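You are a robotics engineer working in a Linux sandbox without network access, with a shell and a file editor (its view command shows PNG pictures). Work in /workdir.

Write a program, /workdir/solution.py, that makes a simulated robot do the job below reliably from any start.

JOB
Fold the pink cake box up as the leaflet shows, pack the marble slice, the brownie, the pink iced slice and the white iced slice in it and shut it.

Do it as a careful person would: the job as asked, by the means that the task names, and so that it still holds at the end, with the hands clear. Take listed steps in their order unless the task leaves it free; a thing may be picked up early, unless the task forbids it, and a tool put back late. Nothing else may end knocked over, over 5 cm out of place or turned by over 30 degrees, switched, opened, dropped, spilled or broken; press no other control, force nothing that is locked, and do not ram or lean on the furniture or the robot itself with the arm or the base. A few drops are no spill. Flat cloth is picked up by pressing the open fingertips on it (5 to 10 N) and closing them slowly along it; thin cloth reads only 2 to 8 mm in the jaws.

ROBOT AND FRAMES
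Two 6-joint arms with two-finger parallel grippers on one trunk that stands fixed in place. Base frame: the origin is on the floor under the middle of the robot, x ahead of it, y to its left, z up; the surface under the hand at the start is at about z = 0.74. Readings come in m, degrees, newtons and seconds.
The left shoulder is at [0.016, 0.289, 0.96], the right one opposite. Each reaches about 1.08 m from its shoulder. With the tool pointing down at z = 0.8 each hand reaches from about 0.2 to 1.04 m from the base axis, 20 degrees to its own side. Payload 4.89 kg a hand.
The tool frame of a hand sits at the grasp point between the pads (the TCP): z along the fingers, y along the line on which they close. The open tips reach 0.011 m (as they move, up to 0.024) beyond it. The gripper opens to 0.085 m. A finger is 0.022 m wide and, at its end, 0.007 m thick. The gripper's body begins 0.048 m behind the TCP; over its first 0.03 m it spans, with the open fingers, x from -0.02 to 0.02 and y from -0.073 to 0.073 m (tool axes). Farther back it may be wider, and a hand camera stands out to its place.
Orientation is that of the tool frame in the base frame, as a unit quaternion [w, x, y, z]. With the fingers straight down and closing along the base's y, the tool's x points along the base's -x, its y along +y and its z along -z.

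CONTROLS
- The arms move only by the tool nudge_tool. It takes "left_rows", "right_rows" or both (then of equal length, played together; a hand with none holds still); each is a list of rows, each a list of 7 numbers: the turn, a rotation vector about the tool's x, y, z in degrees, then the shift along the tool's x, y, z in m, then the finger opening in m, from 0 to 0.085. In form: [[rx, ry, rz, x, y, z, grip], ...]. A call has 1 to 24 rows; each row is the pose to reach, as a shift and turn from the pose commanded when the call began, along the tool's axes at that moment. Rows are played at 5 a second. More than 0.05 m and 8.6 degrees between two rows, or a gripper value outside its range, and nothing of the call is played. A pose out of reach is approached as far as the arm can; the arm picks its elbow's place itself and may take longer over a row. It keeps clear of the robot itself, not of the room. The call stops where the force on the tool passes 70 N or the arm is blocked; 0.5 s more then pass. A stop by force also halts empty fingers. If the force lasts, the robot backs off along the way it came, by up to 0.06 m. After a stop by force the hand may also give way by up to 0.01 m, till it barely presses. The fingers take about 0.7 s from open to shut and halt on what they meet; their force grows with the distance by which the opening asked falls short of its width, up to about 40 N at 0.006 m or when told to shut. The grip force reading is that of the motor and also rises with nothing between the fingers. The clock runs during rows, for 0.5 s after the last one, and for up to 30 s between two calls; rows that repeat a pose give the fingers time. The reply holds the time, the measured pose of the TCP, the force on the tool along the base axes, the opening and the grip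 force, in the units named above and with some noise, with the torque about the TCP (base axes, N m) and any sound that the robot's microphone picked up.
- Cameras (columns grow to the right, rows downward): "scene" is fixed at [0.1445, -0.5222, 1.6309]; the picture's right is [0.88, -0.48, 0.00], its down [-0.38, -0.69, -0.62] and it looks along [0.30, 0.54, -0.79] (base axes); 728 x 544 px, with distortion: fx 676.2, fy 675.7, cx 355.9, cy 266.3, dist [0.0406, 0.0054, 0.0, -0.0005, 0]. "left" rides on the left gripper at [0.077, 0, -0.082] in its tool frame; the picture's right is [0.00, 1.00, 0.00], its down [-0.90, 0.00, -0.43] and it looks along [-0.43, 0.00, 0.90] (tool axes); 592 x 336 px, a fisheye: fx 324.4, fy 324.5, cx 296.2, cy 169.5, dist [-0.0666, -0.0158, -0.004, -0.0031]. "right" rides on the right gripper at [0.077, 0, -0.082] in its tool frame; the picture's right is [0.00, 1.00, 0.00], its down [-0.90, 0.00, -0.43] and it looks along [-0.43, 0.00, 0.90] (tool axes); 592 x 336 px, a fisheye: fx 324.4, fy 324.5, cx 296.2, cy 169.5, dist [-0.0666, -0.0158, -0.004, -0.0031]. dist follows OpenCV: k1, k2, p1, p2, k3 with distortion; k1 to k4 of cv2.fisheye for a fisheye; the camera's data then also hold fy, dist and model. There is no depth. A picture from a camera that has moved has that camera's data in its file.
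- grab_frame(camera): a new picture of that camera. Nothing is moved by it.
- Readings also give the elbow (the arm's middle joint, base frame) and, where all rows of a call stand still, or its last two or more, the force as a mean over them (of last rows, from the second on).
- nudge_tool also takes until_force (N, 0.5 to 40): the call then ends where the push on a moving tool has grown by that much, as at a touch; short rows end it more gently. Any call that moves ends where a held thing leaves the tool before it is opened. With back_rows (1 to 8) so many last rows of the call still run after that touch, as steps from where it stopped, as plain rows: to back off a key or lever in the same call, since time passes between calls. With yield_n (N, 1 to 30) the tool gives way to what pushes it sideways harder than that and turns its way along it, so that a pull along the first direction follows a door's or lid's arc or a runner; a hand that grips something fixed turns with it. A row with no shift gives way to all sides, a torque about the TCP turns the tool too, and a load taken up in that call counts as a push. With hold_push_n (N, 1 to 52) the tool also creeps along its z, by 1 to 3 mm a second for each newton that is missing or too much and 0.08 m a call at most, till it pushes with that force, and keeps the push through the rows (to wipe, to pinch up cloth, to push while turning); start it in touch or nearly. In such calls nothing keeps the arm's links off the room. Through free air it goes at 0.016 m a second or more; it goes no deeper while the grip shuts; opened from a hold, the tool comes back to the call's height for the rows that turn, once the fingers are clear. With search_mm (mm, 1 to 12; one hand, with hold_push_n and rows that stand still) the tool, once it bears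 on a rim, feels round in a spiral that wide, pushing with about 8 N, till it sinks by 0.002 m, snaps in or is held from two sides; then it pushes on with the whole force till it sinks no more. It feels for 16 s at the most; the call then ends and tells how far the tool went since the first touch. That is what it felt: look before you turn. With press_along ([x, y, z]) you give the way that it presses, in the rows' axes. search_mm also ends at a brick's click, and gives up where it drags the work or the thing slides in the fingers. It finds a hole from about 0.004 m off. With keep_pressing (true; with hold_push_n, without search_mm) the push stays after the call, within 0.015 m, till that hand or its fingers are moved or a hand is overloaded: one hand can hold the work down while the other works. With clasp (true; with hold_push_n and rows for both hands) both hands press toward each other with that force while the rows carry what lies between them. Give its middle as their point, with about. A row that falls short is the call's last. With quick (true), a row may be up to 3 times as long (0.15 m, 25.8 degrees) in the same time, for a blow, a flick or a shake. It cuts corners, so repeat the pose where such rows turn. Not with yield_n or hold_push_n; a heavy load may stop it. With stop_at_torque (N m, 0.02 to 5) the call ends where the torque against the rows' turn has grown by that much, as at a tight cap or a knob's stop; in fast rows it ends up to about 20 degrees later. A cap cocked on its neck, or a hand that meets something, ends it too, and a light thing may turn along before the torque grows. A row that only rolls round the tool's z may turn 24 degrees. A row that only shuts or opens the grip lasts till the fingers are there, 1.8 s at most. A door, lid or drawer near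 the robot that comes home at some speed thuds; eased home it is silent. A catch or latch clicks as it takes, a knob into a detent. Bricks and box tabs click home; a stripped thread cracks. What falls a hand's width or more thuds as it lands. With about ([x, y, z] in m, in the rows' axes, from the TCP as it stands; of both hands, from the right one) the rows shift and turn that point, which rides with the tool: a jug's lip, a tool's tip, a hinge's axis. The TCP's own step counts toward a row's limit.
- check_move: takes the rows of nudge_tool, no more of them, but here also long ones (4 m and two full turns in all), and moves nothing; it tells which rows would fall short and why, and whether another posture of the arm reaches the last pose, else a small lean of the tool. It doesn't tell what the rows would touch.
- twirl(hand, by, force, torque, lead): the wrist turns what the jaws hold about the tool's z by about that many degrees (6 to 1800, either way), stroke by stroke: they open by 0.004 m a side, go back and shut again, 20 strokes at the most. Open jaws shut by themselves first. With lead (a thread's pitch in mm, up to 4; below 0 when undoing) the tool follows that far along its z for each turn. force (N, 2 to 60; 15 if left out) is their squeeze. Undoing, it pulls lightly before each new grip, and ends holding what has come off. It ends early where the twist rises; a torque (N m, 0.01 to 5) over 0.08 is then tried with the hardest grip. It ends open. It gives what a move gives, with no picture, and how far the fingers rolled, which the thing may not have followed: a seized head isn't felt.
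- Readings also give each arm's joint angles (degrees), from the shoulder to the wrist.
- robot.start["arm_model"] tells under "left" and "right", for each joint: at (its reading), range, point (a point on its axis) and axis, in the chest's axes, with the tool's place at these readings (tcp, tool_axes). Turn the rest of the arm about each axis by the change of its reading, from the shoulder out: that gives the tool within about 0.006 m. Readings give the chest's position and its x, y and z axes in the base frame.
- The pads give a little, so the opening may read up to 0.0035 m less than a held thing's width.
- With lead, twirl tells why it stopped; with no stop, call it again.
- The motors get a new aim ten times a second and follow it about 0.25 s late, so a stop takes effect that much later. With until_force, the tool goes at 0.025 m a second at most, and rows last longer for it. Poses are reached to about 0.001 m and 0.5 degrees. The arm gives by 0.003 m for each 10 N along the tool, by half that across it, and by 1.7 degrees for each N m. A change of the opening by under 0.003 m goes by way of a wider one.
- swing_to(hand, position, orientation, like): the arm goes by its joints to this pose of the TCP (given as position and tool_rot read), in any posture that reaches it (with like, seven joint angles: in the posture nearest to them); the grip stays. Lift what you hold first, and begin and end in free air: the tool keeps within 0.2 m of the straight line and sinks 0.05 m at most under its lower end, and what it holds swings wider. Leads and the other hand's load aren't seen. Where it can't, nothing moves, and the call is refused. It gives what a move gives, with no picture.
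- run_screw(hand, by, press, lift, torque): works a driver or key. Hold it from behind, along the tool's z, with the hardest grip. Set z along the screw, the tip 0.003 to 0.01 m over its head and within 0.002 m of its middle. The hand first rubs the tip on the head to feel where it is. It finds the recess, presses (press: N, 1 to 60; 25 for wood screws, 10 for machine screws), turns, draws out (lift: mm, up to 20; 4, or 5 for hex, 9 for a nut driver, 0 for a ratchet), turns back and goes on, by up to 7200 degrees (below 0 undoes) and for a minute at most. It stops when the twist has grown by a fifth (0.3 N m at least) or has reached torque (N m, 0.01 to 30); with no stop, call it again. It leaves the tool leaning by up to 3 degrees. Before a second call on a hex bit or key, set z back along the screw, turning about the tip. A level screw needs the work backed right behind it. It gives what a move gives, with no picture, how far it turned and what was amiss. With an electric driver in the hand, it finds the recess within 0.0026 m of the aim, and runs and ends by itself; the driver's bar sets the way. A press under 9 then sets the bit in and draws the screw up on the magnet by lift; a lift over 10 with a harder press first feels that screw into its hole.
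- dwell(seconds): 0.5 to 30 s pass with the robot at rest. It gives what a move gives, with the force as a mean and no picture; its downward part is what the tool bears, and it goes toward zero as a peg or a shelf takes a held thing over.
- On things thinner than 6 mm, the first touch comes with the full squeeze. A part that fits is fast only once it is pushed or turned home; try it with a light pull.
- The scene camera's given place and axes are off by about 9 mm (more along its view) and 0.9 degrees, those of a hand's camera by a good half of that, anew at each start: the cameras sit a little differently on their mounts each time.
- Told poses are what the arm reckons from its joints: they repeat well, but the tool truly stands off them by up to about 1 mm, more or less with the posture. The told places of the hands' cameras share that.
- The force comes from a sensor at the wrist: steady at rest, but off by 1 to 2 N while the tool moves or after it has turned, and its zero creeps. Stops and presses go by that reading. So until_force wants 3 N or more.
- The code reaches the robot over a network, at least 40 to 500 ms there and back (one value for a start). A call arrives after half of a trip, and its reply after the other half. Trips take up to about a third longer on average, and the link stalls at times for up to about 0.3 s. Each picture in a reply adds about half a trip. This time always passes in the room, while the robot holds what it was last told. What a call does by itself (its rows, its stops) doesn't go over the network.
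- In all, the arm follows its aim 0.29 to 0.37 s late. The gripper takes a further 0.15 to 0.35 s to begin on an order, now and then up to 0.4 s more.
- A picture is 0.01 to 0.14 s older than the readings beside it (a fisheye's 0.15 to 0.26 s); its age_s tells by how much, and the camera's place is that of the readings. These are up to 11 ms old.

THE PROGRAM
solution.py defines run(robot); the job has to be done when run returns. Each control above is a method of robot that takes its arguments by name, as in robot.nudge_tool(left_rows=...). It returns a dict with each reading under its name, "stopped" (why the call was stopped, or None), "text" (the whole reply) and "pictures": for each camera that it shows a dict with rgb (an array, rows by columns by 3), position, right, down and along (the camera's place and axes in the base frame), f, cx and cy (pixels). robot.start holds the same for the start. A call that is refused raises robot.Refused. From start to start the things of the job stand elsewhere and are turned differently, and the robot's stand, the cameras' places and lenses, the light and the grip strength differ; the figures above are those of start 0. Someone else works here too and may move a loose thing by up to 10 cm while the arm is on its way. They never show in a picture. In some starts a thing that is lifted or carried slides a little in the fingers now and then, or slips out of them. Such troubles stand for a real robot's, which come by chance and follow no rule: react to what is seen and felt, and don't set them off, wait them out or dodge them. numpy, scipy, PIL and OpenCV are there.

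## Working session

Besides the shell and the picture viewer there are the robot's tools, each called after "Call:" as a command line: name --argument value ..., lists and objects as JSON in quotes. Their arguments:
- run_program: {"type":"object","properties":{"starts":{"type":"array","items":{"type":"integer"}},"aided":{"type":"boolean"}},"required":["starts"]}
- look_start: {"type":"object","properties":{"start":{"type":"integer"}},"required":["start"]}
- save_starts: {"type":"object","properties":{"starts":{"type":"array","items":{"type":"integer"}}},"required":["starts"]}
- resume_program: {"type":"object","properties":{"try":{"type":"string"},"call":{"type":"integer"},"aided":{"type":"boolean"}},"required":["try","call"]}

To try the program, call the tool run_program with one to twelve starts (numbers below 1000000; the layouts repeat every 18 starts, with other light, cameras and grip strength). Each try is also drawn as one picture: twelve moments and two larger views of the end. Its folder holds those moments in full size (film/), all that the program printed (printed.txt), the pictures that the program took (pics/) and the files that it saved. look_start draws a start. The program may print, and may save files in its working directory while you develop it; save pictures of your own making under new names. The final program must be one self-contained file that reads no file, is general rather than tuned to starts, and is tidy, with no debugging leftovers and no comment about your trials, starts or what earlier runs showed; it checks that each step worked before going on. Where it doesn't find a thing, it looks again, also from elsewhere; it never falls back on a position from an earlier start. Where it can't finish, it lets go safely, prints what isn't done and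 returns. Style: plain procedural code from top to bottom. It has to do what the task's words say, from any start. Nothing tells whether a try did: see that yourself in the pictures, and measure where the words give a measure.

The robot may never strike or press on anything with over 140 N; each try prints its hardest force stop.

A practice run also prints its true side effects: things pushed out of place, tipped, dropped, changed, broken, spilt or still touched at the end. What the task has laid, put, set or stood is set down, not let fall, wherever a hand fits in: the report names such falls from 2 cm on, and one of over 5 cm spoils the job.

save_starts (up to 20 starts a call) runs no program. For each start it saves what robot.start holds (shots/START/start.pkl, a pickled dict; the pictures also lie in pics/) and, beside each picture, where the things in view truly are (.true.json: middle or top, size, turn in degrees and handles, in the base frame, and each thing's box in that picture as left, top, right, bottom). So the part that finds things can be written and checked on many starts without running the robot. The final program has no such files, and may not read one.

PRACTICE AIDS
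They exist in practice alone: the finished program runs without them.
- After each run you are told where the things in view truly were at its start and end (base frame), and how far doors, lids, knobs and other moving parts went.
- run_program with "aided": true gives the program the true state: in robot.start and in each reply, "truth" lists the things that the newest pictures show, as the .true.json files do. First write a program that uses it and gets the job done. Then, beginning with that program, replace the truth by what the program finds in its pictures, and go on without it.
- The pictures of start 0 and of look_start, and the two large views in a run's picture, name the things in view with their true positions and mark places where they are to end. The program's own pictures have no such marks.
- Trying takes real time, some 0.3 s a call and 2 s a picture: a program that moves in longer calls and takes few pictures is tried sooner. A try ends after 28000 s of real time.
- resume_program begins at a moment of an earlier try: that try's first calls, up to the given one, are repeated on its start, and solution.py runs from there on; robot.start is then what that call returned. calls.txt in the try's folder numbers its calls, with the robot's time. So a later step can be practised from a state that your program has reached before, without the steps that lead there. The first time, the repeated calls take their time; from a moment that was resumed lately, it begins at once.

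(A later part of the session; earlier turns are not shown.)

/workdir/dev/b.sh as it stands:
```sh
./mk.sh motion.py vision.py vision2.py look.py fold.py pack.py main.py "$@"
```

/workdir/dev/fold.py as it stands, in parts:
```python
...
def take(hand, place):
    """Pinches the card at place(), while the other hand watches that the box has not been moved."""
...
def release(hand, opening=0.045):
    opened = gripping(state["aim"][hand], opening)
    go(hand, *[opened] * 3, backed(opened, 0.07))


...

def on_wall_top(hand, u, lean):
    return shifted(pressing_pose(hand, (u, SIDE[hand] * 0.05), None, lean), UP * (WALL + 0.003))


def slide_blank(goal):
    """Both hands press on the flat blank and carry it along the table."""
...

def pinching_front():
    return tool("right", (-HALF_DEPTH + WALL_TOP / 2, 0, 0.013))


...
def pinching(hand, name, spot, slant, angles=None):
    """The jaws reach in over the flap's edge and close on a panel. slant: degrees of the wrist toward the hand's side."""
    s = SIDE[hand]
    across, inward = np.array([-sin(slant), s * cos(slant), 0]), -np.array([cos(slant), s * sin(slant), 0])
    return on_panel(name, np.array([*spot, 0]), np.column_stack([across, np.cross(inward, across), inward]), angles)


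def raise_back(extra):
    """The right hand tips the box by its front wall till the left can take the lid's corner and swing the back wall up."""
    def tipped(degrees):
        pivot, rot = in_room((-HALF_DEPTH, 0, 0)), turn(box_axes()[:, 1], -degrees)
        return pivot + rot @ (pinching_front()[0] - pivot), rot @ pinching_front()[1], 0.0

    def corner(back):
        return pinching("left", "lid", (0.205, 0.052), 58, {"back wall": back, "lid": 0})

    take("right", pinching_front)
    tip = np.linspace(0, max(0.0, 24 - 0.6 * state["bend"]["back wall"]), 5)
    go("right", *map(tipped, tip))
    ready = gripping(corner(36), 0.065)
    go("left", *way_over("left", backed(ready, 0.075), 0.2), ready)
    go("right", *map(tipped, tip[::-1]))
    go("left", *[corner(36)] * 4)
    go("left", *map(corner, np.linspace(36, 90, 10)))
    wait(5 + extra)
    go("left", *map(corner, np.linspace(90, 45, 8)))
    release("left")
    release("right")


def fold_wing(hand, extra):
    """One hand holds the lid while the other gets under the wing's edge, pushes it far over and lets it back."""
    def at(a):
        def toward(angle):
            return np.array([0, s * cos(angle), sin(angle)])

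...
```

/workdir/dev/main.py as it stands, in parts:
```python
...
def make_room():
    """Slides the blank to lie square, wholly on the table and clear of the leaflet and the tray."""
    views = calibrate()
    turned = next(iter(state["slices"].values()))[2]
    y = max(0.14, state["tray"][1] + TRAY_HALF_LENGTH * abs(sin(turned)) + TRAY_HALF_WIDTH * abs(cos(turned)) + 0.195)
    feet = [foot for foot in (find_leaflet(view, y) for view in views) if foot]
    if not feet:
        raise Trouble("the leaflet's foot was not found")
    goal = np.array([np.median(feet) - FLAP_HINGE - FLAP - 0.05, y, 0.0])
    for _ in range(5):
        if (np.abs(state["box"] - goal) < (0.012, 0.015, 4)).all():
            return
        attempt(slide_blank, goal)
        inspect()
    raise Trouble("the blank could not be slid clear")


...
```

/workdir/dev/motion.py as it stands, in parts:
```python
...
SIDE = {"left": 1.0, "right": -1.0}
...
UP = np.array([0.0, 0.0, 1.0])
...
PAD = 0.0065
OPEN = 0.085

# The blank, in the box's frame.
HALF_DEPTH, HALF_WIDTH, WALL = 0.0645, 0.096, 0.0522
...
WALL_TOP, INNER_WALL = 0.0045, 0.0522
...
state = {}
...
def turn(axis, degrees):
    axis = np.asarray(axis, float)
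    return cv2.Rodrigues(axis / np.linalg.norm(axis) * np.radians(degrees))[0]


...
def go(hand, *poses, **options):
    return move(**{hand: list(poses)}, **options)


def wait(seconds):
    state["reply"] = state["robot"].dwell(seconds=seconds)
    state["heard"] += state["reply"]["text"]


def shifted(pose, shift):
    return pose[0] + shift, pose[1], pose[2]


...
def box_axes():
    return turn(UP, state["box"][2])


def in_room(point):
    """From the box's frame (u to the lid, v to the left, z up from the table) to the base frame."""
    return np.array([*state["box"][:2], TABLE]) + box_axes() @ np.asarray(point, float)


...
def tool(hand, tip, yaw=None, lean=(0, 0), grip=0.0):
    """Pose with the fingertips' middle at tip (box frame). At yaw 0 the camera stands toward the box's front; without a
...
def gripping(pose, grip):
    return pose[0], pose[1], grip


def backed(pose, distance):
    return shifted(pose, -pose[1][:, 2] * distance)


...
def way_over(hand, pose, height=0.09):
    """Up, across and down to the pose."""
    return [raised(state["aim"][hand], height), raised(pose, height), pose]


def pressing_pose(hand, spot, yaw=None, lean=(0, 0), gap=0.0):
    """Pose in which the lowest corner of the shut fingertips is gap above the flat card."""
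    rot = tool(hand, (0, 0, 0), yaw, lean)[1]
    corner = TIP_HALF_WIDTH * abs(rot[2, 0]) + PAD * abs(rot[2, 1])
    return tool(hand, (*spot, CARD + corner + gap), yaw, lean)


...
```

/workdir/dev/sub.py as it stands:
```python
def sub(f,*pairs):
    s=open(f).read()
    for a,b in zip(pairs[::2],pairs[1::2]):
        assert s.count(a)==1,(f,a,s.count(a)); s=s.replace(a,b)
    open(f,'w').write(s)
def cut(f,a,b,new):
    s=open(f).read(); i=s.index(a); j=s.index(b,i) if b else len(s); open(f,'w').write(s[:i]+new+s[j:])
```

```bash
cd /workdir/dev; cat pack.py dbg.py res.py mockrun.py; cat mock.py
```

```text
def grasping(place, height, grip=OPEN):
    """The right hand over a slice, to close along its length."""
    return room_pose("right", *place[:2], height, (place[2] + 90) % 180, grip)


def sightings(name):
    """Places where a slice may lie: where it was seen last, then what shows over the tray, over the box and round them."""
    if name in state["slices"]:
        yield state["slices"].pop(name)
    tray, box = state["tray"], state["box"][:2]
    for x, y in (tray, box, (tray + box) / 2, tray - (0, 0.12), tray + (0.12, 0), tray - (0.1, 0), tray):
        view, = look_from(right=way_over("right", room_pose("right", x, y - 0.02, 0.22), 0.22))
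        place = find_slice(view, name, (x, y), 0.14)
        if place is not None:
            yield place


def hover_over(name):
    """Follows a slice until it is seen between the fingers. Gives its place."""
    for place, height in zip(sightings(name), cycle((0.075, 0.1, 0.125))):
        for _ in range(3):
            view, = look_from(right=way_over("right", grasping(place, height), height))
            before, place = place, find_slice(view, name, place, 0.04)
            if place is None:
                break
            if np.hypot(*(place - before)[:2]) < 0.01 and abs(sin(place[2] - before[2])) < 0.2:
                return place
    raise Trouble(f"the {name} was not found")


def holds_slice():
    return state["reply"]["right_grip_force"] > 4 and SLICE_GRIP < state["reply"]["right_gripper_width"] < SLICE_LENGTH + 0.004


def pick_slice(place):
    """Takes the slice at this place and lifts it. Tells whether it is held."""
    height = TRAY_FLOOR - TABLE + GRIP_HEIGHT
    low = grasping(place, height, 0.08)
    go("right", raised(low, 0.06 if over_box(place, 0.05) else 0.04))
    if go("right", low, step=0.006, until_force=6):
        go("right", *[grasping(place, height, SLICE_GRIP)] * 4)
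    go("right", raised(state["aim"]["right"], 0.083 if over_box(place, 0.05) else 0.058), step=0.015)
    return holds_slice()


def set_down(pose):
    """Lowers the held slice toward the pose till it touches, and lets go."""
    go("right", pose, step=0.003, until_force=4)
    go("right", *[gripping(state["aim"]["right"], SLICE_LENGTH + 0.005)] * 3)


def place_slice(v):
    """Carries the held slice over the wall and sets it down on the box's floor."""
    def over(height, across=v):
        return tool("right", (0.003, across, height), grip=SLICE_GRIP)

    if not over_box(state["aim"]["right"][0], 0.05):
        go("right", over(0.058, -0.15), over(0.083, -0.135))
    for _ in range(3):
        go("right", over(0.083), step=0.03)
        if box_stayed("left"):
            break
    if holds_slice():
        go("right", over(CARD + GRIP_HEIGHT + 0.04), step=0.02)
        set_down(over(CARD + GRIP_HEIGHT - 0.004))
    go("right", raised(state["aim"]["right"], 0.09), step=0.02)


def lies_in_box(name, v):
    """Looks whether the slice lies in its place on the box's floor."""
    view, = look_from(right=way_over("right", tool("right", (0.003, v + 0.03, 0.12), grip=OPEN)))
    place = find_slice(view, name, in_room((0.003, v, 0)), 0.03)
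    return place is not None and over_box(place, -0.02) and np.hypot(*(place - in_room((0.003, v, 0)))[:2]) < 0.015


def pack(name, v):
    for _ in range(5):
        place = hover_over(name)
        if attempt(pick_slice, place):
            attempt(place_slice, v)
            if lies_in_box(name, v):
                return
        elif over_box(place, -0.02):
            return
        else:
            state["slices"][name] = place
    raise Trouble(f"the {name} is not in the box")


def let_go():
    """Sets down a slice that is still held, opens the fingers and draws both hands back."""
    if holds_slice():
        set_down(shifted(state["aim"]["right"], -UP * (state["aim"]["right"][0][2] - TABLE - tip_reach(SLICE_GRIP))))
    for hand in HANDS:
        release(hand, max(state["aim"][hand][2], 0.02))


def attempt(step, *arguments):
    """Gives what the step gives, or None if a hand was blocked on the way."""
    try:
        return step(*arguments)
    except Blocked:
        let_go()


import sys, pickle
MOCK = False
TR, CALLS, LOG = {}, [0], []
def ab(n):
    n = n.replace('pink cake box ', '').replace('lid wing', 'wing').replace('lid flap', 'flap')
    return ''.join(w[0] for w in n.split()) if ' ' in n else n
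def log(*a):
    if not MOCK:
        with open('log.txt', 'a') as f: f.write(' '.join(str(x) for x in a).replace(', ', ',') + '\n')
def where():
    f, names = sys._getframe(2), []
    while f:
        if f.f_code.co_name not in ('go', 'move', 'g', 'wait', 'run', 'real_run', 'press', 'picture', '<listcomp>', 'look_from', 'fold', 'attempt', 'fold_box', 'pack_box', 'wrapped') and f.f_globals is globals(): names.append(f.f_code.co_name)
        f = f.f_back
    return '/'.join(names[::-1][-2:])
LAST = {}
def truth_line(r, all_=False):
    s = ''
    for t in sorted(r.get('truth') or [], key=lambda t: t['name']):
        TR[t['name']] = t; n = t['name']
        if 'now' in t: v = '%.0f' % (t['now'] + 0.01)
        elif 'centre' in t and 'leaflet' not in n and 'crock' not in n:
            v = '%s/%.0f/t%.0f' % (np.round(in_box(np.array(t['centre'])) * 1000).astype(int).tolist(), (t['yaw'] + 180 - state['box'][2]) % 180 - 90, t['tilt'])
        else: continue
        key = v if 'now' in t else (tuple(t['centre']), t['yaw'], t['tilt'])
        if LAST.get(n, '0') != key: s += ' %s=%s' % ('box' if n == 'pink cake box' else ab(n), v)
        LAST[n] = key
    return s
class Wrap:
    def __init__(s, robot): s.robot = robot
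    def __getattr__(s, k):
        f = getattr(s.robot, k)
        if k not in ('nudge_tool', 'dwell', 'grab_frame'): return f
        def g(**a):
            CALLS[0] += 1; w = where()
            if MOCK: s.robot.tag = w
            r = f(**a)
            if MOCK: return r
            t = '%d %s' % (CALLS[0], w)
            if k == 'grab_frame': t += ' pic ' + a['camera']
            else:
                t += ' t%.0f%s' % (r['clock'], ' STOP(%s)' % r['stopped'][11:90].replace('(right hand)','').replace('(left hand)','')[:50] if r['stopped'] else '')
                for h in HANDS:
                    F = box_axes().T @ np.array(r[h + '_ft_force'])
                    if h + '_rows' in a:
                        q = r[h + '_tool_rot']; R = Rotation.from_quat([*q[1:], q[0]]).as_matrix(); gw = r[h + '_gripper_width']
                        t += ' %s%s g%.1f' % (h[0].upper(), np.round(in_box(np.array(r[h + '_position']) + R[:, 2] * tip_reach(min(gw, 0.085))) * 1000, 1).tolist(), gw * 1000)
                        if r[h + '_grip_force'] > 3 and gw > 0.002: t += '/%.0fN' % r[h + '_grip_force']
                    if np.abs(F).max() > 2.5: t += ' F%s%s' % (h[0], np.round(F).astype(int).tolist())
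                if r['right_grip_force'] > 3 and r['right_gripper_width'] > 0.03:
                    q = r['right_tool_rot']; R = Rotation.from_quat([*q[1:], q[0]]).as_matrix()
                    for T in r.get('truth') or []:
                        d = R.T @ (np.array(T.get('centre', [9, 9, 9])) - r['right_position'])
                        if T['name'] in SLICES and np.linalg.norm(d) < 0.04: t += ' HELD%s' % np.round(d * 1000).astype(int).tolist()
                t += ''.join(' <%s>' % l[:70] for l in r['text'].split('\n') if l and not l.startswith(('clock', 'left', 'right', 'chest', 'truth', 'stops so far', 'stopped')) and 'as was asked' not in l)
            log(t + ' |' + truth_line(r))
            return r
        return g
def traced(name, after):
    f = globals()[name]
    def wrapped(*a, **k):
        r = f(*a, **k); after(r, *a, **k); return r
    globals()[name] = wrapped
def after_match(r, views, unsure=(), turns=None):
    T = {ab(n): t['now'] for n, t in TR.items() if 'now' in t}
    e = np.round(in_box(np.array(TR['pink cake box']['centre']))[:2] * 1000, 1).tolist() if 'pink cake box' in TR else ''
    log('   MATCH', len(views), r, FITS[-2:], np.round(state['box'], 4).tolist(), 'true at', e, ' '.join('%s=%.0f(%s)' % (ab(n), a, '%.0f' % T[ab(n)] if ab(n) in T else '?') for n, a in state['bend'].items() if abs(a) > 1 or n in unsure) if len(views) > 1 else '')
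def after_slice(r, view, name, near, reach):
    T = TR.get(name)
    log('   SLICE', name, reach, None if r is None else np.round(r, 3).tolist(), 'err', np.round(np.r_[(r[:2] - T['centre'][:2]) * 1000, (r[2] - T['yaw']) % 180 - 90], 1).tolist() if T and r is not None else '')
def after_inspect(r, *a):
    if not MOCK:
        pickle.dump({k: v for k, v in state.items() if k not in ('robot', 'reply')}, open('state_%03d.pkl' % CALLS[0], 'wb')); log('   SAVED', CALLS[0])
FITS = []
traced('fit_box', lambda r, *a: FITS.append(r)); traced('match_box', after_match); traced('find_slice', after_slice); traced('inspect', after_inspect)
real_run = run
def run(robot):
    real_run(Wrap(robot))
"""res.py 'plan' run:call ... builds a solution.py that carries on from saved states (development only)."""
import sys,pickle,base64,os
S={}
for a in sys.argv[2:]:
    run,n=a.split(':'); n=int(n); t=float([l for l in open(f'/workdir/runs/{run}/calls.txt') if l.split()[0]==str(n)][0].split()[1])
    st=pickle.load(open(f'/workdir/runs/{run}/state_{n:03d}.pkl','rb')); st['heard']=''; S[t]=(n,st)
plan='\n'.join('        '+l for l in sys.argv[1].split('\n'))
open('/workdir/dev/_res.py','w').write(f'''
import base64
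def run(robot):
    S = pickle.loads(base64.b64decode({base64.b64encode(pickle.dumps(S))!r}))
    n, st = S[min(S, key=lambda t: abs(t - robot.start['clock']))]; CALLS[0] = n
    state.clear(); state.update(st); state['robot'] = Wrap(robot); wait(0.5)
    try:
{plan}
    except Trouble as trouble:
        print('Not done:', trouble)
''')
os.system('cd /workdir/dev; ./b.sh dbg.py _res.py')
import sys, mock, numpy as np
for s in map(int,sys.argv[1:]) if len(sys.argv)>1 else range(18):
    G={}; exec(open('/workdir/solution.py').read(),G); r=mock.Mock(s); G['MOCK']=True; st=G['state']; T=r.things
    b=T['pink cake box']; first=[1]
    import pickle,os
    f=f'/workdir/runs/037_start{s}/survey.pkl'
    if os.path.exists(f): T.update(pickle.load(open(f,'rb'))[2])
    foot={2:0.852,7:0.872,9:0.87}.get(s,b['centre'][0]+0.39)
    T.setdefault('box leaflet',{'centre':[foot+0.0965,b['centre'][1]+0.03,0.87],'yaw':-90})
    def match(views,unsure=(),turns=(0,)):
        if first: st['box']=np.array([*b['centre'][:2],b['yaw']+90]); first.clear()
        return True
    def fs(view,name,near,reach):
        if reach<0.035: return np.array([*near[:2],0])
        t=T.get(name) or {'centre':[b['centre'][0]+0.05,b['centre'][1]-0.33],'yaw':20}
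        return np.array([*t['centre'][:2],t['yaw']+90])
    G.update(picture=lambda h:None,match_box=match,fit_box=lambda *a:9999,find_slice=fs,find_leaflet=lambda v,y:T['box leaflet']['centre'][0]-0.0965,holds_slice=lambda:True)
    rf=G['roll_front']; G['roll_front']=lambda:(rf(),st.update(heard='click click'),True)[-1]
    G['run'](r); print(s,'t=%.0f calls=%d'%(r.t,r.calls),st['box'].round(3),r.report({'arms':15,'self':20,'table':15,'stand':20,'joint':5,'sing':15,'leaflet':15,'reach':-1,'box':5}).replace('[fold_front/latch_front: arms 12 (link-10.005/knob)] [latch_front/press_down: arms 12 (link-10.005/knob)]','').replace('[shut_box/shut_lid: arms 11 (link-1-0.005/link10.005)]',''),flush=True)
"""Offline stand-in for the robot: follows the rows by inverse kinematics and records clearances."""
import numpy as np, pickle, json
from scipy.spatial.transform import Rotation as Rot
CH=np.array([0,0,0.96])
def fk(m,q):
    R=np.eye(3);t=np.zeros(3);pts=[];axs=[]
    for i in range(7):
        p=np.array(m['point'][i]);a=np.array(m['axis'][i])
        pts.append(R@p+t+CH);axs.append(R@a)
        if i==2: continue
        Q=Rot.from_rotvec(a/np.linalg.norm(a)*np.radians(q[i]-m['at'][i])).as_matrix()
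        t=R@(p-Q@p)+t;R=R@Q
    T=Rot.from_matrix(np.array(m['tool_axes']).T).as_matrix()
    return R@np.array(m['tcp'])+t+CH,R@T,np.array(pts),np.array(axs)
IDX=[0,1,3,4,5,6]
def ik(m,q,p,R):
    q=np.array(q,float);rg=np.array(m['range'])
    for it in range(30):
        P,Q,pts,axs=fk(m,q)
        e=np.r_[p-P,Rot.from_matrix(R@Q.T).as_rotvec()]
        if np.abs(e).max()<2e-4: break
        J=np.array([np.r_[np.cross(axs[i],P-pts[i]),axs[i]] for i in IDX]).T
        d=np.degrees(J.T@np.linalg.solve(J@J.T+1e-5*np.eye(6),e))
        q[IDX]+=d*min(1,15/np.abs(d).max());q=np.clip(q,rg[:,0],rg[:,1])
    return q,np.linalg.norm(e[:3]),np.degrees(np.linalg.norm(e[3:]))
def capsules(m,q,g):
    P,R,pts,axs=fk(m,q);T=lambda x,y,z:P+R@[x,y,z];C={}
    tip=0.024-0.013*(g/0.085)**2.5
    for s in (1,-1):
        for x in (0.005,-0.005):
            C['finger%d%g'%(s,x)]=(T(x,s*(g/2+0.006),tip-0.008),T(x,s*(g/2+0.006),tip-0.04),0.0075)
            C['link%d%g'%(s,x)]=(T(1.5*x,s*(0.018+g/2),tip-0.052),T(1.5*x,s*(0.053+g/8),tip-0.094),0.012)
    C['body']=(T(0,0,-0.11),T(0,0,-0.27),0.041)
    C['palm']=(T(0,-0.015,-0.075),T(0,0.015,-0.075),0.026)
    C['cam']=(T(0.08,0,-0.10),T(0.045,0,-0.115),0.024)
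    C['knob']=(T(-0.043,0,-0.095),T(-0.043,0,-0.118),0.018)
    w2=P-R[:,2]*0.242; d=(pts[5]-w2)/np.linalg.norm(pts[5]-w2)
    C['w2']=(w2,pts[5]+d*0.025,0.043)
    l=(pts[5]-pts[4])/np.linalg.norm(pts[5]-pts[4])
    C['w1']=(pts[5],pts[4]-l*0.02,0.043)
    C['fore']=(pts[3],pts[4],0.047)
    C['elbow']=(pts[3],pts[3]+l*0.15,0.062)
    C['upper']=(pts[1],pts[3]+l*0.131,0.057)
    C['shoulder']=(pts[0],pts[1]+l*0.02,0.062)
    C['base']=(pts[0]+[0,0,-0.16],pts[0]+[0,0,0.02],0.072)
    return C
def spheres(C):
    c=[];r=[];n=[]
    for k,(a,b,rad) in C.items():
        N=int(np.linalg.norm(b-a)/(rad*0.6))+2
        for t in np.linspace(0,1,N): c.append(a+(b-a)*t);r.append(rad);n.append(k)
    return np.array(c),np.array(r),n
class Mock:
    class Refused(Exception): pass
    def __init__(s,start):
        d=pickle.load(open(f'/workdir/shots/{start}/start.pkl','rb'))
        th={}
        for c in ['scene','left','right']:
            for t in json.load(open(f'/workdir/shots/{start}/pics/000_{c}.true.json'))['things']: th[t['name']]=t
        d['truth']=list(th.values()); s.things=th
        s.start=d;s.m=d['arm_model'];s.q={h:np.array(s.m[h]['at']) for h in s.m};s.g={h:0.085 for h in s.m}
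        s.cmd={h:fk(s.m[h],s.q[h])[:2] for h in s.m};s.t=0;s.tag='';s.log={};s.calls=0;s.obst=None
        for h in s.m: d.update(s.reply(None))
    def reply(s,stopped):
        r={'stopped':stopped,'text':'click','clock':s.t,'pictures':{},'truth':list(s.things.values())}
        for h in s.m:
            p,R=s.cmd[h];x,y,z,w=Rot.from_matrix(R).as_quat()
            r.update({h+"_position":list(p),h+'_tool_rot':[w,x,y,z],h+'_gripper_width':max(s.g[h],0.002),h+'_ft_force':[0,0,0],h+'_mean force':[0,0,0],h+'_grip_force':20,h+'_joint angles':list(s.q[h])})
        if stopped is None and s.calls==0: r.pop('pictures')
        return r
    def rec(s,k,v,info):
        L=s.log.setdefault(s.tag,{})
        if k not in L or v<L[k][0]: L[k]=(v,info)
    def check(s):
        A=spheres(capsules(s.m['left'],s.q['left'],s.g['left']));B=spheres(capsules(s.m['right'],s.q['right'],s.g['right']))
        D=np.linalg.norm(A[0][:,None]-B[0][None],axis=2)-A[1][:,None]-B[1][None]
        i,j=np.unravel_index(D.argmin(),D.shape);s.rec('arms',D[i,j]*1000,A[2][i]+'/'+B[2][j])
        for h,X in (('left',A),('right',B)):
            far=np.array([n in('base','shoulder','upper') for n in X[2]]);near=np.array([n not in('base','shoulder','upper','elbow','fore') for n in X[2]])
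            D=np.linalg.norm(X[0][far][:,None]-X[0][near][None],axis=2)-X[1][far][:,None]-X[1][near][None]
            s.rec('self',D.min()*1000,h)
            nf=np.array([not n.startswith(('finger','base')) for n in X[2]])
            z=(X[0][:,2]-X[1]-0.74)[nf];s.rec('table',z.min()*1000,h+np.array(X[2])[nf][z.argmin()])
            D=np.linalg.norm(np.maximum(X[0][near][:,[0,2]]-[0.16,0.80],0),axis=1)-X[1][near];s.rec('stand',D.min()*1000,h)
            rg=np.array(s.m[h]['range'])[IDX];q=s.q[h][IDX];mg=np.minimum(q-rg[:,0],rg[:,1]-q);s.rec('joint',mg.min(),h+str(IDX[mg.argmin()]+1))
            s.rec('sing',min(abs(q[4]),180-abs(q[4])),h)
            if 'box leaflet' in s.things:
                t=s.things['box leaflet'];a=np.radians(t['yaw']+90);d=X[0]-[t['centre'][0],t['centre'][1],0.74]
                u=d[:,0]*np.cos(a)+d[:,1]*np.sin(a);v=-d[:,0]*np.sin(a)+d[:,1]*np.cos(a)
                e=np.array([0.193,0.265]);k=np.clip(((u+0.0965)*e[0]+d[:,2]*e[1])/(e@e),0,1)
                D=np.sqrt((u+0.0965-k*e[0])**2+(d[:,2]-k*e[1])**2+np.maximum(np.abs(v)-0.21,0)**2)-X[1];s.rec('leaflet',D.min()*1000,h+X[2][D.argmin()])
            if s.obst is not None:
                O=s.obst()
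                if len(O):
                    D=(np.linalg.norm(X[0][nf][:,None]-O[None],axis=2)-X[1][nf][:,None]).min(1);s.rec('box',D.min()*1000,h+np.array(X[2])[nf][D.argmin()])
    def nudge_tool(s,left_rows=None,right_rows=None,until_force=None,quick=False,**k):
        s.calls+=1;rows={h:r for h,r in (('left',left_rows),('right',right_rows)) if r};n=len(list(rows.values())[0]);assert n<=24
        c0=dict(s.cmd);stop=None
        if until_force: n=max(1,int(n*0.65));stop='the force on the tool changed by as much as was asked'
        for i in range(n):
            for h,r in rows.items():
                p=c0[h][0]+c0[h][1]@r[i][3:6];R=c0[h][1]@Rot.from_rotvec(np.radians(r[i][:3])).as_matrix()
                rv=np.degrees(Rot.from_matrix(s.cmd[h][1].T@R).as_rotvec());lim=3 if quick else 1
                assert np.linalg.norm(p-s.cmd[h][0])<=0.05*lim and np.linalg.norm(rv)<=(24 if np.hypot(*rv[:2])<1e-3 and np.linalg.norm(p-s.cmd[h][0])<1e-6 else 8.6*lim),(s.tag,i,h,p-s.cmd[h][0],rv)
                assert 0<=r[i][6]<=0.085
                s.cmd[h]=(p,R);s.g[h]=r[i][6];s.q[h],e,a=ik(s.m[h],s.q[h],p,R);s.rec('reach',-max(e*1000,a),h)
                if max(e*1000,a)>3 and not hasattr(s,'bad'): s.bad=1; print('FIRST',s.tag,s.calls,i,h,p.round(3),R[:,2].round(2),R[:,0].round(2),s.q[h].round())
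            s.check()
        s.t+=n*0.2+0.95;r=s.reply(stop)
        if k.get('hold_push_n') and 'press_along' in k:
            for h in rows: r[h+'_ft_force']=list(-s.cmd[h][1]@k['press_along']*k['hold_push_n']); r[h+'_position']=list(s.cmd[h][0]+s.cmd[h][1]@(np.array([.00015,.00015,.0003])*-np.array(k['press_along'])*k['hold_push_n']))
        return r
    def dwell(s,seconds): s.calls+=1;s.t+=seconds+0.9;return s.reply(None)
    def grab_frame(s,camera): s.t+=0.4;return {'pictures':{camera:None},'truth':list(s.things.values())}
    def report(s,lim={'arms':25,'self':25,'table':15,'stand':20,'joint':5,'sing':15,'leaflet':20,'reach':-1,'box':5}):
        out=[]
        for tag,L in s.log.items():
            bad=['%s %.0f (%s)'%(k,v,i) for k,(v,i) in L.items() if v<lim[k]]
            if bad: out.append('[%s: %s]'%(tag,', '.join(bad)))
        return ' '.join(out)
```

```bash
cd /workdir; ls; ls start0/pics; cd dev; diff old/v48/fold.py fold.py; diff old/v48/main.py main.py; ls old old/v48
```

```text
dev
pics
runs
shots
solution.py
start0
w
000_left.json
000_left.png
000_right.json
000_right.png
000_scene.json
000_scene.png
16a17,36
> def take(hand, place):
>     """Pinches the card at place(), while the other hand watches that the box has not been moved."""
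>     for _ in range(4):
>         pose = place()
>         ready = gripping(pose, 0.045)
>         go(hand, *way_over(hand, backed(ready, 0.07), 0.22))
>         if box_stayed(OTHER[hand]):
>             go(hand, ready, *[pose] * 4)
>             if CARD / 2 < state["reply"][hand + "_gripper_width"] < 0.012:
>                 return
>             release(hand)
>         inspect()
>     raise Trouble("the box could not be taken hold of")
> 
> 
> def release(hand, opening=0.045):
>     opened = gripping(state["aim"][hand], opening)
>     go(hand, *[opened] * 3, backed(opened, 0.07))
> 
> 
197,200c217,220
< def fold_wing(hand, extra):
<     s = SIDE[hand]
<     hold_flat(OTHER[hand], (0.165, -s * 0.035), (0, -s * 25))
<     crease(hand, hand + " wing", (0.196, s * LID_HALF_WIDTH), (0, s), WING, 162 + extra / 2, 5 + extra / 2)
---
> def on_panel(name, tip, rot, angles=None):
>     """Pose of shut fingers that is given in the flat blank and has moved with a panel. angles: if not as they are now."""
>     turned, shift = panel_frames(state["box"], {**state["bend"], **(angles or {})})[name]
>     return turned @ (tip - rot[:, 2] * tip_reach(0)) + shift, turned @ rot, 0.0
203,206c223,227
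< def fold_flap(extra):
<     """The flap is creased only lightly: its spring against the front wall keeps the lid shut."""
<     hold_flat("right", (0.165, -0.035), (0, -25))
<     crease("left", "flap", (FLAP_HINGE, 0.03), (1, 0), FLAP, 124 + extra, 2, 0)
---
> def pinching(hand, name, spot, slant, angles=None):
>     """The jaws reach in over the flap's edge and close on a panel. slant: degrees of the wrist toward the hand's side."""
>     s = SIDE[hand]
>     across, inward = np.array([-sin(slant), s * cos(slant), 0]), -np.array([cos(slant), s * sin(slant), 0])
>     return on_panel(name, np.array([*spot, 0]), np.column_stack([across, np.cross(inward, across), inward]), angles)
210,224c231,246
<     """Takes a wing and swings the back wall up by it: with the left hand if the box is far out, else with the right."""
<     def swung(pose, degrees):
<         pivot, rot = in_room((HALF_DEPTH, 0, CARD / 2)), turn(box_axes()[:, 1], -degrees)
<         return pivot + rot @ (pose[0] - pivot), rot @ pose[1], pose[2]
< 
<     hand = "left" if state["box"][0] > 0.465 else "right"
<     s, wing, start = SIDE[hand], state["bend"][hand + " wing"], state["bend"]["back wall"]
<     hold(OTHER[hand], lambda: on_wall_top(OTHER[hand], -HALF_DEPTH + WALL_TOP / 2 - 0.002, (-4, -s * 22)))
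<     rot = box_axes() @ turn((1, 0, 0), s * (wing - 90)) @ turn((0, 1, 0), 26) @ np.diag([-1.0, 1.0, -1.0])
<     spot = (0.183, s * (LID_HALF_WIDTH + 0.02 * cos(wing)), CARD / 2 + 0.02 * sin(wing))
<     pinch = (in_room(spot) - rot[:, 2] * tip_reach(0), rot, 0.0)
<     arc = [swung(pinch, a) for a in np.linspace(start, 90, 13)]
<     ready, last = gripping(arc[0], 0.026), gripping(arc[7], 0.026)
<     go(hand, *way_over(hand, shifted(ready, -ready[1][:, 2] * 0.045)), ready, *[arc[0]] * 4)
<     go(hand, *arc[1:])
---
>     """The right hand tips the box by its front wall till the left can take the lid's corner and swing the back wall up."""
>     def tipped(degrees):
>         pivot, rot = in_room((-HALF_DEPTH, 0, 0)), turn(box_axes()[:, 1], -degrees)
>         return pivot + rot @ (pinching_front()[0] - pivot), rot @ pinching_front()[1], 0.0
> 
>     def corner(back):
>         return pinching("left", "lid", (0.205, 0.052), 58, {"back wall": back, "lid": 0})
> 
>     take("right", pinching_front)
>     tip = np.linspace(0, max(0.0, 24 - 0.6 * state["bend"]["back wall"]), 5)
>     go("right", *map(tipped, tip))
>     ready = gripping(corner(36), 0.065)
>     go("left", *way_over("left", backed(ready, 0.075), 0.2), ready)
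>     go("right", *map(tipped, tip[::-1]))
>     go("left", *[corner(36)] * 4)
>     go("left", *map(corner, np.linspace(36, 90, 10)))
226,227c248,284
<     go(hand, *arc[11:6:-1], *[last] * 4)
<     go(hand, shifted(last, -last[1][:, 2] * 0.05))
---
>     go("left", *map(corner, np.linspace(90, 45, 8)))
>     release("left")
>     release("right")
> 
> 
> def fold_wing(hand, extra):
>     """One hand holds the lid while the other gets under the wing's edge, pushes it far over and lets it back."""
>     def at(a):
>         def toward(angle):
>             return np.array([0, s * cos(angle), sin(angle)])
> 
>         lean = np.clip(90 - a, 0, 35)
>         corner = WING * toward(a) - np.interp(a, (55, 90), (0.014, 0.008)) * toward(max(a, 55)) + CARD * toward(a - 90)
>         rot = turn((-s, 0, 0), lean) @ turn(UP, -90 * s) @ np.diag([-1.0, 1.0, -1.0])
>         return on_panel("lid", (0.196, s * LID_HALF_WIDTH, 0) + corner + TIP_HALF_WIDTH * toward(-lean), rot)
> 
>     s, holder, angle = SIDE[hand], OTHER[hand], 162 + extra / 2
>     spot, slant = ((0.218, 0.0), 0) if holder == "left" else ((0.202, -0.05), 52)
>     take(holder, lambda: pinching(holder, "lid", spot, slant))
>     start = state["bend"][hand + " wing"] - 20
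>     go(hand, *way_over(hand, shifted(at(start), box_axes()[:, 1] * s * 0.025), 0.22), at(start))
>     go(hand, *map(at, np.linspace(start, angle, 20)))
>     wait(5 + extra / 2)
>     go(hand, *map(at, np.linspace(angle, 75, 6)), backed(at(75), 0.04))
>     release(holder)
> 
> 
> def fold_flap(extra):
>     """The flap is creased only lightly: its spring against the front wall keeps the lid shut."""
>     def at(a):
>         return pinching("left", "flap", (FLAP_HINGE + 0.015, 0.0), 0, {"flap": a})
> 
>     take("left", lambda: at(state["bend"]["flap"]))
>     go("left", *map(at, np.linspace(state["bend"]["flap"], 124 + extra, 16)))
>     wait(2)
>     go("left", *map(at, np.linspace(124 + extra, 67, 8)))
>     release("left")
70a71
>     fold(["back wall"], raise_back)
74d74
<     fold(["back wall"], raise_back)
old:
cam.py
dbg.py
e1.py
e2.py
e3.py
e4.py
fold1.py
fold2.py
grip_view.py
lay.py
lib0.py
m1.py
m2.py
m2k.py
m3.py
m4.py
mock.py
mockrun.py
motion.py
t1.py
t2.py
t3.py
t4.py
v38
v47
v48
vision.py
vision2.py

old/v48:
_res.py
cam.py
dbg.py
e1.py
e2.py
e3.py
e4.py
fold.py
fold1.py
fold2.py
grip_view.py
lay.py
lib0.py
look.py
m1.py
m2.py
m2k.py
m3.py
m4.py
main.py
mock.py
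mockrun.py
motion.py
pack.py
pic.py
res.py
st1.py
st2.py
sub.py
sv.py
t1.py
t10.py
t2.py
t3.py
t4.py
t5.py
t6.py
t7.py
t8.py
t9.py
vision.py
vision2.py
```

View /workdir/start0/pics/000_scene.png

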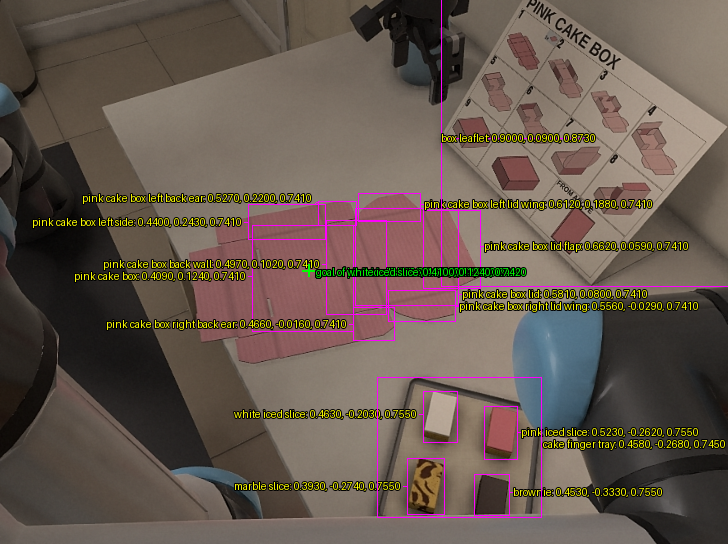

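```bash
cd /workdir; ls w pics | head -80; ls runs | tail -12
```

```text
pics:

w:
a.png
all_a.png
all_b.png
b.png
blank.png
g.png
lay.png
leaf.png
mont_left.png
o3.png
o4.png
o5.png
041_start2
042_start2
043_start2
044_start2
045_start2
046_start2
047_start10
048_start20
048_start23
048_start25
048_start26
048_start27
```

View /workdir/w/leaf.png

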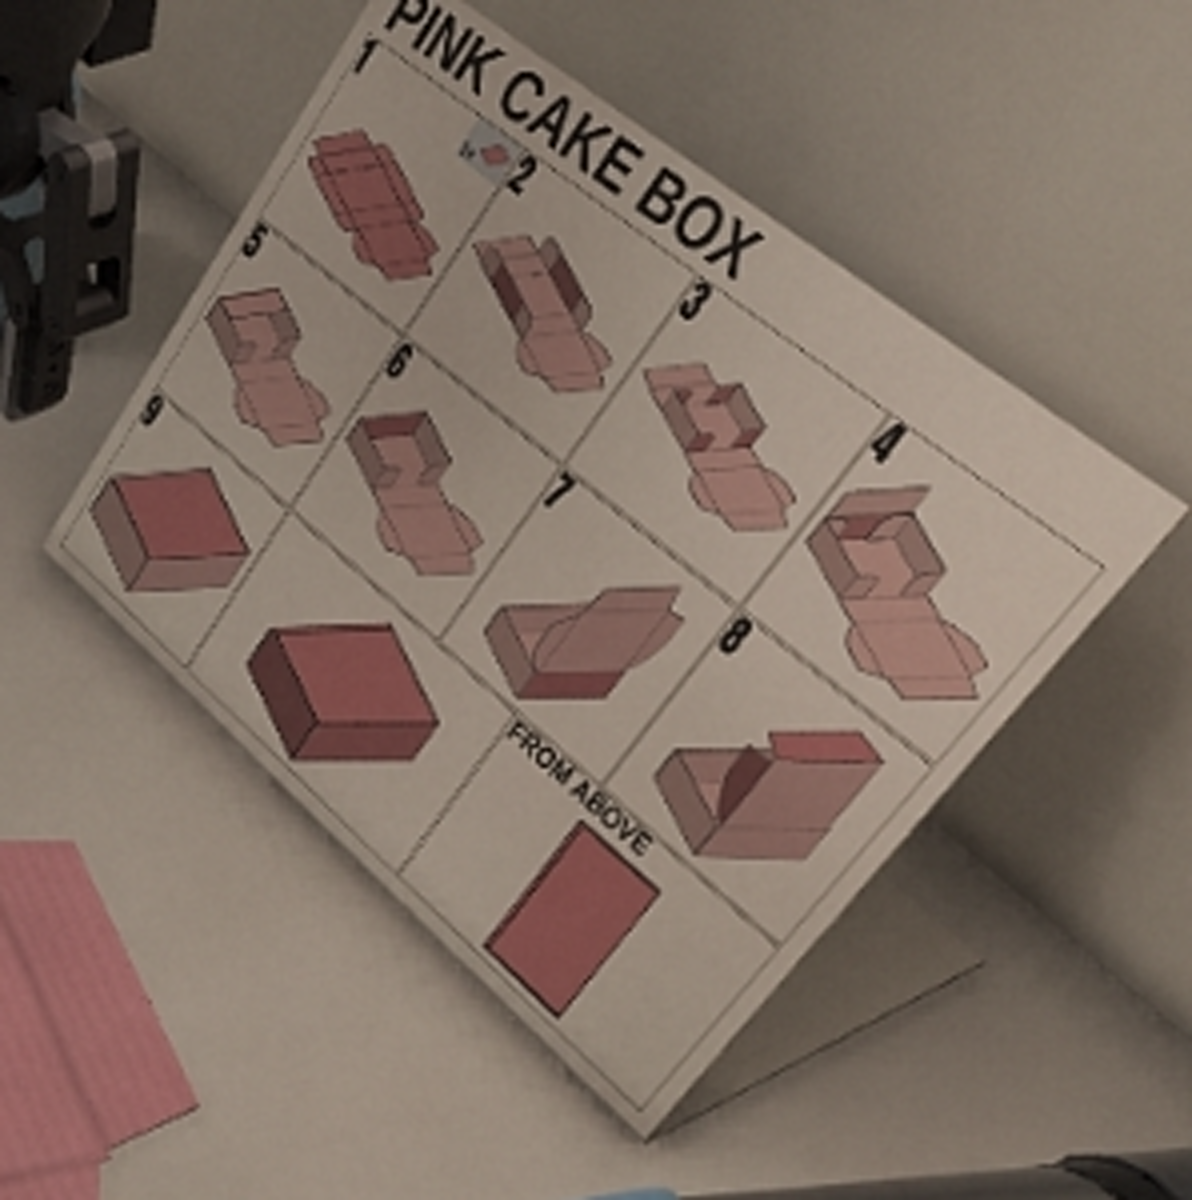

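```bash
cd /workdir/dev; cat sub.py; python3 - <<'E'
from sub import *
sub('fold.py','''def on_wall_top(hand, u, lean):
    return shifted(pressing_pose(hand, (u, SIDE[hand] * 0.05), None, lean), UP * (WALL + 0.003))


''','')
sub('fold.py','''    take("right", pinching_front)
    tip =''','''    take("right", pinching_front)
    state["box"] = np.array([NEAR, state["lane"], 0.0])
    go("right", pinching_front(), step=0.015)
    tip =''','''"""The right hand tips the box by its front wall till the left can take the lid's corner and swing the back wall up."""''',
'''"""The right hand draws the box near by its front wall and tips it till the left can take the lid's corner and swing
    the back wall up."""''')
sub('motion.py','''OPEN = 0.085
''','''OPEN = 0.085
NEAR = 0.41
''')
sub('main.py','''    y = max(0.14,''','''    y = state["lane"] = max(0.14,''')
E
./b.sh dbg.py; time python3 mockrun.py 0 2 5 7 9 | cut -c1-700
```

```text
def sub(f,*pairs):
    s=open(f).read()
    for a,b in zip(pairs[::2],pairs[1::2]):
        assert s.count(a)==1,(f,a,s.count(a)); s=s.replace(a,b)
    open(f,'w').write(s)
def cut(f,a,b,new):
    s=open(f).read(); i=s.index(a); j=s.index(b,i) if b else len(s); open(f,'w').write(s[:i]+new+s[j:])
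0 t=501 calls=218 [0.41 0.14 0.  ]  [fold_flap: table 13 (leftw2)] 
2 t=501 calls=218 [0.41 0.14 0.  ]  [fold_flap: table 13 (leftw2)] 
5 t=497 calls=218 [0.41  0.183 0.   ]  [fold_flap: table 12 (leftw2)] 
7 t=502 calls=218 [0.41 0.14 0.  ]  [fold_flap: table 13 (leftw2)] 
9 t=503 calls=218 [0.41 0.23 0.  ]  [raise_back: arms -0 (upper/body)] [fold_flap: table 12 (leftw2), joint 4 (left5)] 
real	0m34.670s
user	0m34.012s
sys	0m0.557s
```

```bash
cd /workdir/dev; python3 - <<'E'
from sub import *
sub('fold.py','''def pinching_front():
    return tool("right", (-HALF_DEPTH + WALL_TOP / 2, 0, 0.013))
''','''def pinching_front(v=0.0, height=0.013):
    return tool("right", (-HALF_DEPTH + WALL_TOP / 2, v, height))
''')
cut('fold.py','def raise_back','def fold_wing','''def raise_back(extra):
    """The right hand draws the box near by its front wall and tips it till the left can take the lid's corner and swing
    the back wall up."""
    def tipped(degrees):
        pivot, rot = in_room((-HALF_DEPTH, 0, 0)), turn(box_axes()[:, 1], -degrees)
        place, axes, grip = pinching_front(-0.03, 0.022)
        return pivot + rot @ (place - pivot), rot @ axes, grip

    def corner(back):
        return pinching("left", "lid", (0.205, 0.052), 58, {"back wall": back, "lid": 0})

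    take("right", lambda: tipped(0))
    state["box"] = np.array([NEAR, state["lane"], 0.0])
    go("right", tipped(0), step=0.015)
    tip = np.linspace(0, max(0.0, 24 - 0.6 * state["bend"]["back wall"]), 5)
    go("right", *map(tipped, tip))
    ready = gripping(corner(36), 0.065)
    go("left", *way_over("left", backed(ready, 0.075), 0.2), ready)
    go("right", *map(tipped, tip[::-1]))
    go("left", *[corner(36)] * 4)
    go("left", *map(corner, np.linspace(36, 90, 10)))
    wait(5 + extra)
    go("left", *map(corner, np.linspace(90, 45, 8)))
    release("left")
    release("right")


''')
sub('fold.py','''0.0), 0, {"flap": a})''','''0.0), 0, {"flap": a, "back wall": min(state["bend"]["back wall"], 160 - a)})''',
'''124 + extra, 16)''','''124 + extra / 2, 16)''','''np.linspace(124 + extra, 67''','''np.linspace(124 + extra / 2, 67''')
sub('motion.py','NEAR = 0.41','NEAR = 0.425')
E
./b.sh dbg.py; time python3 mockrun.py 0 5 9 | cut -c1-700
```

```text
0 t=500 calls=218 [0.425 0.14  0.   ]  
5 t=496 calls=218 [0.425 0.183 0.   ]  
9 t=502 calls=218 [0.425 0.23  0.   ]  
real	0m15.746s
user	0m15.550s
sys	0m0.367s
```

```bash
cd /workdir/dev; python3 res.py 'state["lane"] = state["box"][1]
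fold(["back wall"], raise_back)
for hand in HANDS:
    fold([hand + " wing"], fold_wing, hand)
fold(["flap"], fold_flap)' 048_start23:145
```

```text
(no output)
```

Call:
resume_program --try "048_start23" --call 145 --aided true

```text
start 23: the program ran to its end; ended at 361 s after 52 calls; force stops 0; side effects: none; picture: runs/050_start23/film.png
truly, at the start (base frame, m): pink cake box middle [0.349, 0.169, 0.741], turned -83.0 degrees; marble slice middle [0.363, -0.08, 0.755], turned -110.0 degrees; pink cake box inside top [0.351, 0.17, 0.742], turned -83.0 degrees; brownie middle [0.334, -0.159, 0.755], turned -110.0 degrees; pink iced slice middle [0.428, -0.194, 0.755], turned -110.0 degrees; white iced slice middle [0.457, -0.115, 0.755], turned -110.0 degrees; pink cake box lid middle [0.526, 0.191, 0.741], turned to -0.0 degrees (shut 90.0, open 0.0); pink cake box lid flap middle [0.608, 0.201, 0.741], turned to -0.0 degrees (shut 90.0, open 0.0); pink cake box back wall middle [0.44, 0.18, 0.741], turned to -0.0 degrees (shut 90.0, open 0.0); pink cake box right lid wing middle [0.543, 0.08, 0.741], turned to 0.0 degrees (shut 90.0, open 0.0); pink cake box left lid wing middle [0.515, 0.303, 0.741], turned to 0.0 degrees (shut 90.0, open 0.0); pink cake box right back ear middle [0.454, 0.06, 0.741], turned to 0.0 degrees (shut 90.0, open 0.0); pink cake box left back ear middle [0.424, 0.301, 0.741], turned to 0.0 degrees (shut 90.0, open 0.0); pink cake box right side middle [0.364, 0.048, 0.741], turned to -0.0 degrees (shut 90.0, open 0.0); pink cake box left side middle [0.335, 0.291, 0.741], turned to -0.0 degrees (shut 90.0, open 0.0); cake finger tray middle [0.396, -0.137, 0.745], turned -110.0 degrees
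truly, at the end (base frame, m): pink cake box middle [0.395, 0.179, 0.741], turned -89.0 degrees; marble slice middle [0.363, -0.08, 0.755], turned -110.0 degrees; pink cake box inside top [0.396, 0.179, 0.742], turned -89.0 degrees; brownie middle [0.334, -0.159, 0.755], turned -110.0 degrees; pink iced slice middle [0.428, -0.194, 0.755], turned -110.0 degrees; white iced slice middle [0.457, -0.115, 0.755], turned -110.0 degrees; pink cake box left lid wing middle [0.538, 0.274, 0.827], turned to 92.2 degrees (shut 90.0, open 0.0); pink cake box right lid wing middle [0.543, 0.091, 0.827], turned to 94.2 degrees (shut 90.0, open 0.0); pink cake box lid flap middle [0.595, 0.183, 0.867], turned to 62.9 degrees (shut 90.0, open 0.0); pink cake box lid middle [0.55, 0.182, 0.809], turned to -0.5 degrees (shut 90.0, open 0.0); pink cake box right back ear middle [0.459, 0.111, 0.767], turned to 88.1 degrees (shut 90.0, open 0.0); pink cake box left back ear middle [0.456, 0.248, 0.766], turned to 88.8 degrees (shut 90.0, open 0.0); pink cake box right side middle [0.397, 0.082, 0.767], turned to 89.3 degrees (shut 90.0, open 0.0); pink cake box left side middle [0.393, 0.274, 0.767], turned to 91.5 degrees (shut 90.0, open 0.0); pink cake box back wall middle [0.48, 0.18, 0.757], turned to 37.4 degrees (shut 90.0, open 0.0); pink cake box wall top middle [0.332, 0.177, 0.793], turned to 89.6 degrees (shut 90.0, open 0.0)
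truly, parts that move: pink cake box lid turns from 90 (shut) to 0 (open) degrees: -0 at the start, -0.9 to 11.1 on the way, -0.5 at the end; pink cake box lid flap turns from 90 (shut) to 0 (open) degrees: -0 at the start, -0.1 to 123.1 on the way, 62.9 at the end; pink cake box back wall turns from 90 (shut) to 0 (open) degrees: -0 at the start, -2.4 to 40.1 on the way, 37.4 at the end; pink cake box right lid wing turns from 90 (shut) to 0 (open) degrees: 0 at the start, 0 to 161.1 on the way, 94.2 at the end; pink cake box left lid wing turns from 90 (shut) to 0 (open) degrees: 0 at the start, 0 to 158 on the way, 92.2 at the end; pink cake box right back ear turns from 90 (shut) to 0 (open) degrees: 0 at the start, -9.7 to 156.8 on the way, 88.1 at the end; pink cake box left back ear turns from 90 (shut) to 0 (open) degrees: 0 at the start, -9.5 to 157.3 on the way, 88.8 at the end; pink cake box right side turns from 90 (shut) to 0 (open) degrees: -0 at the start, -0.1 to 142.5 on the way, 89.3 at the end
```

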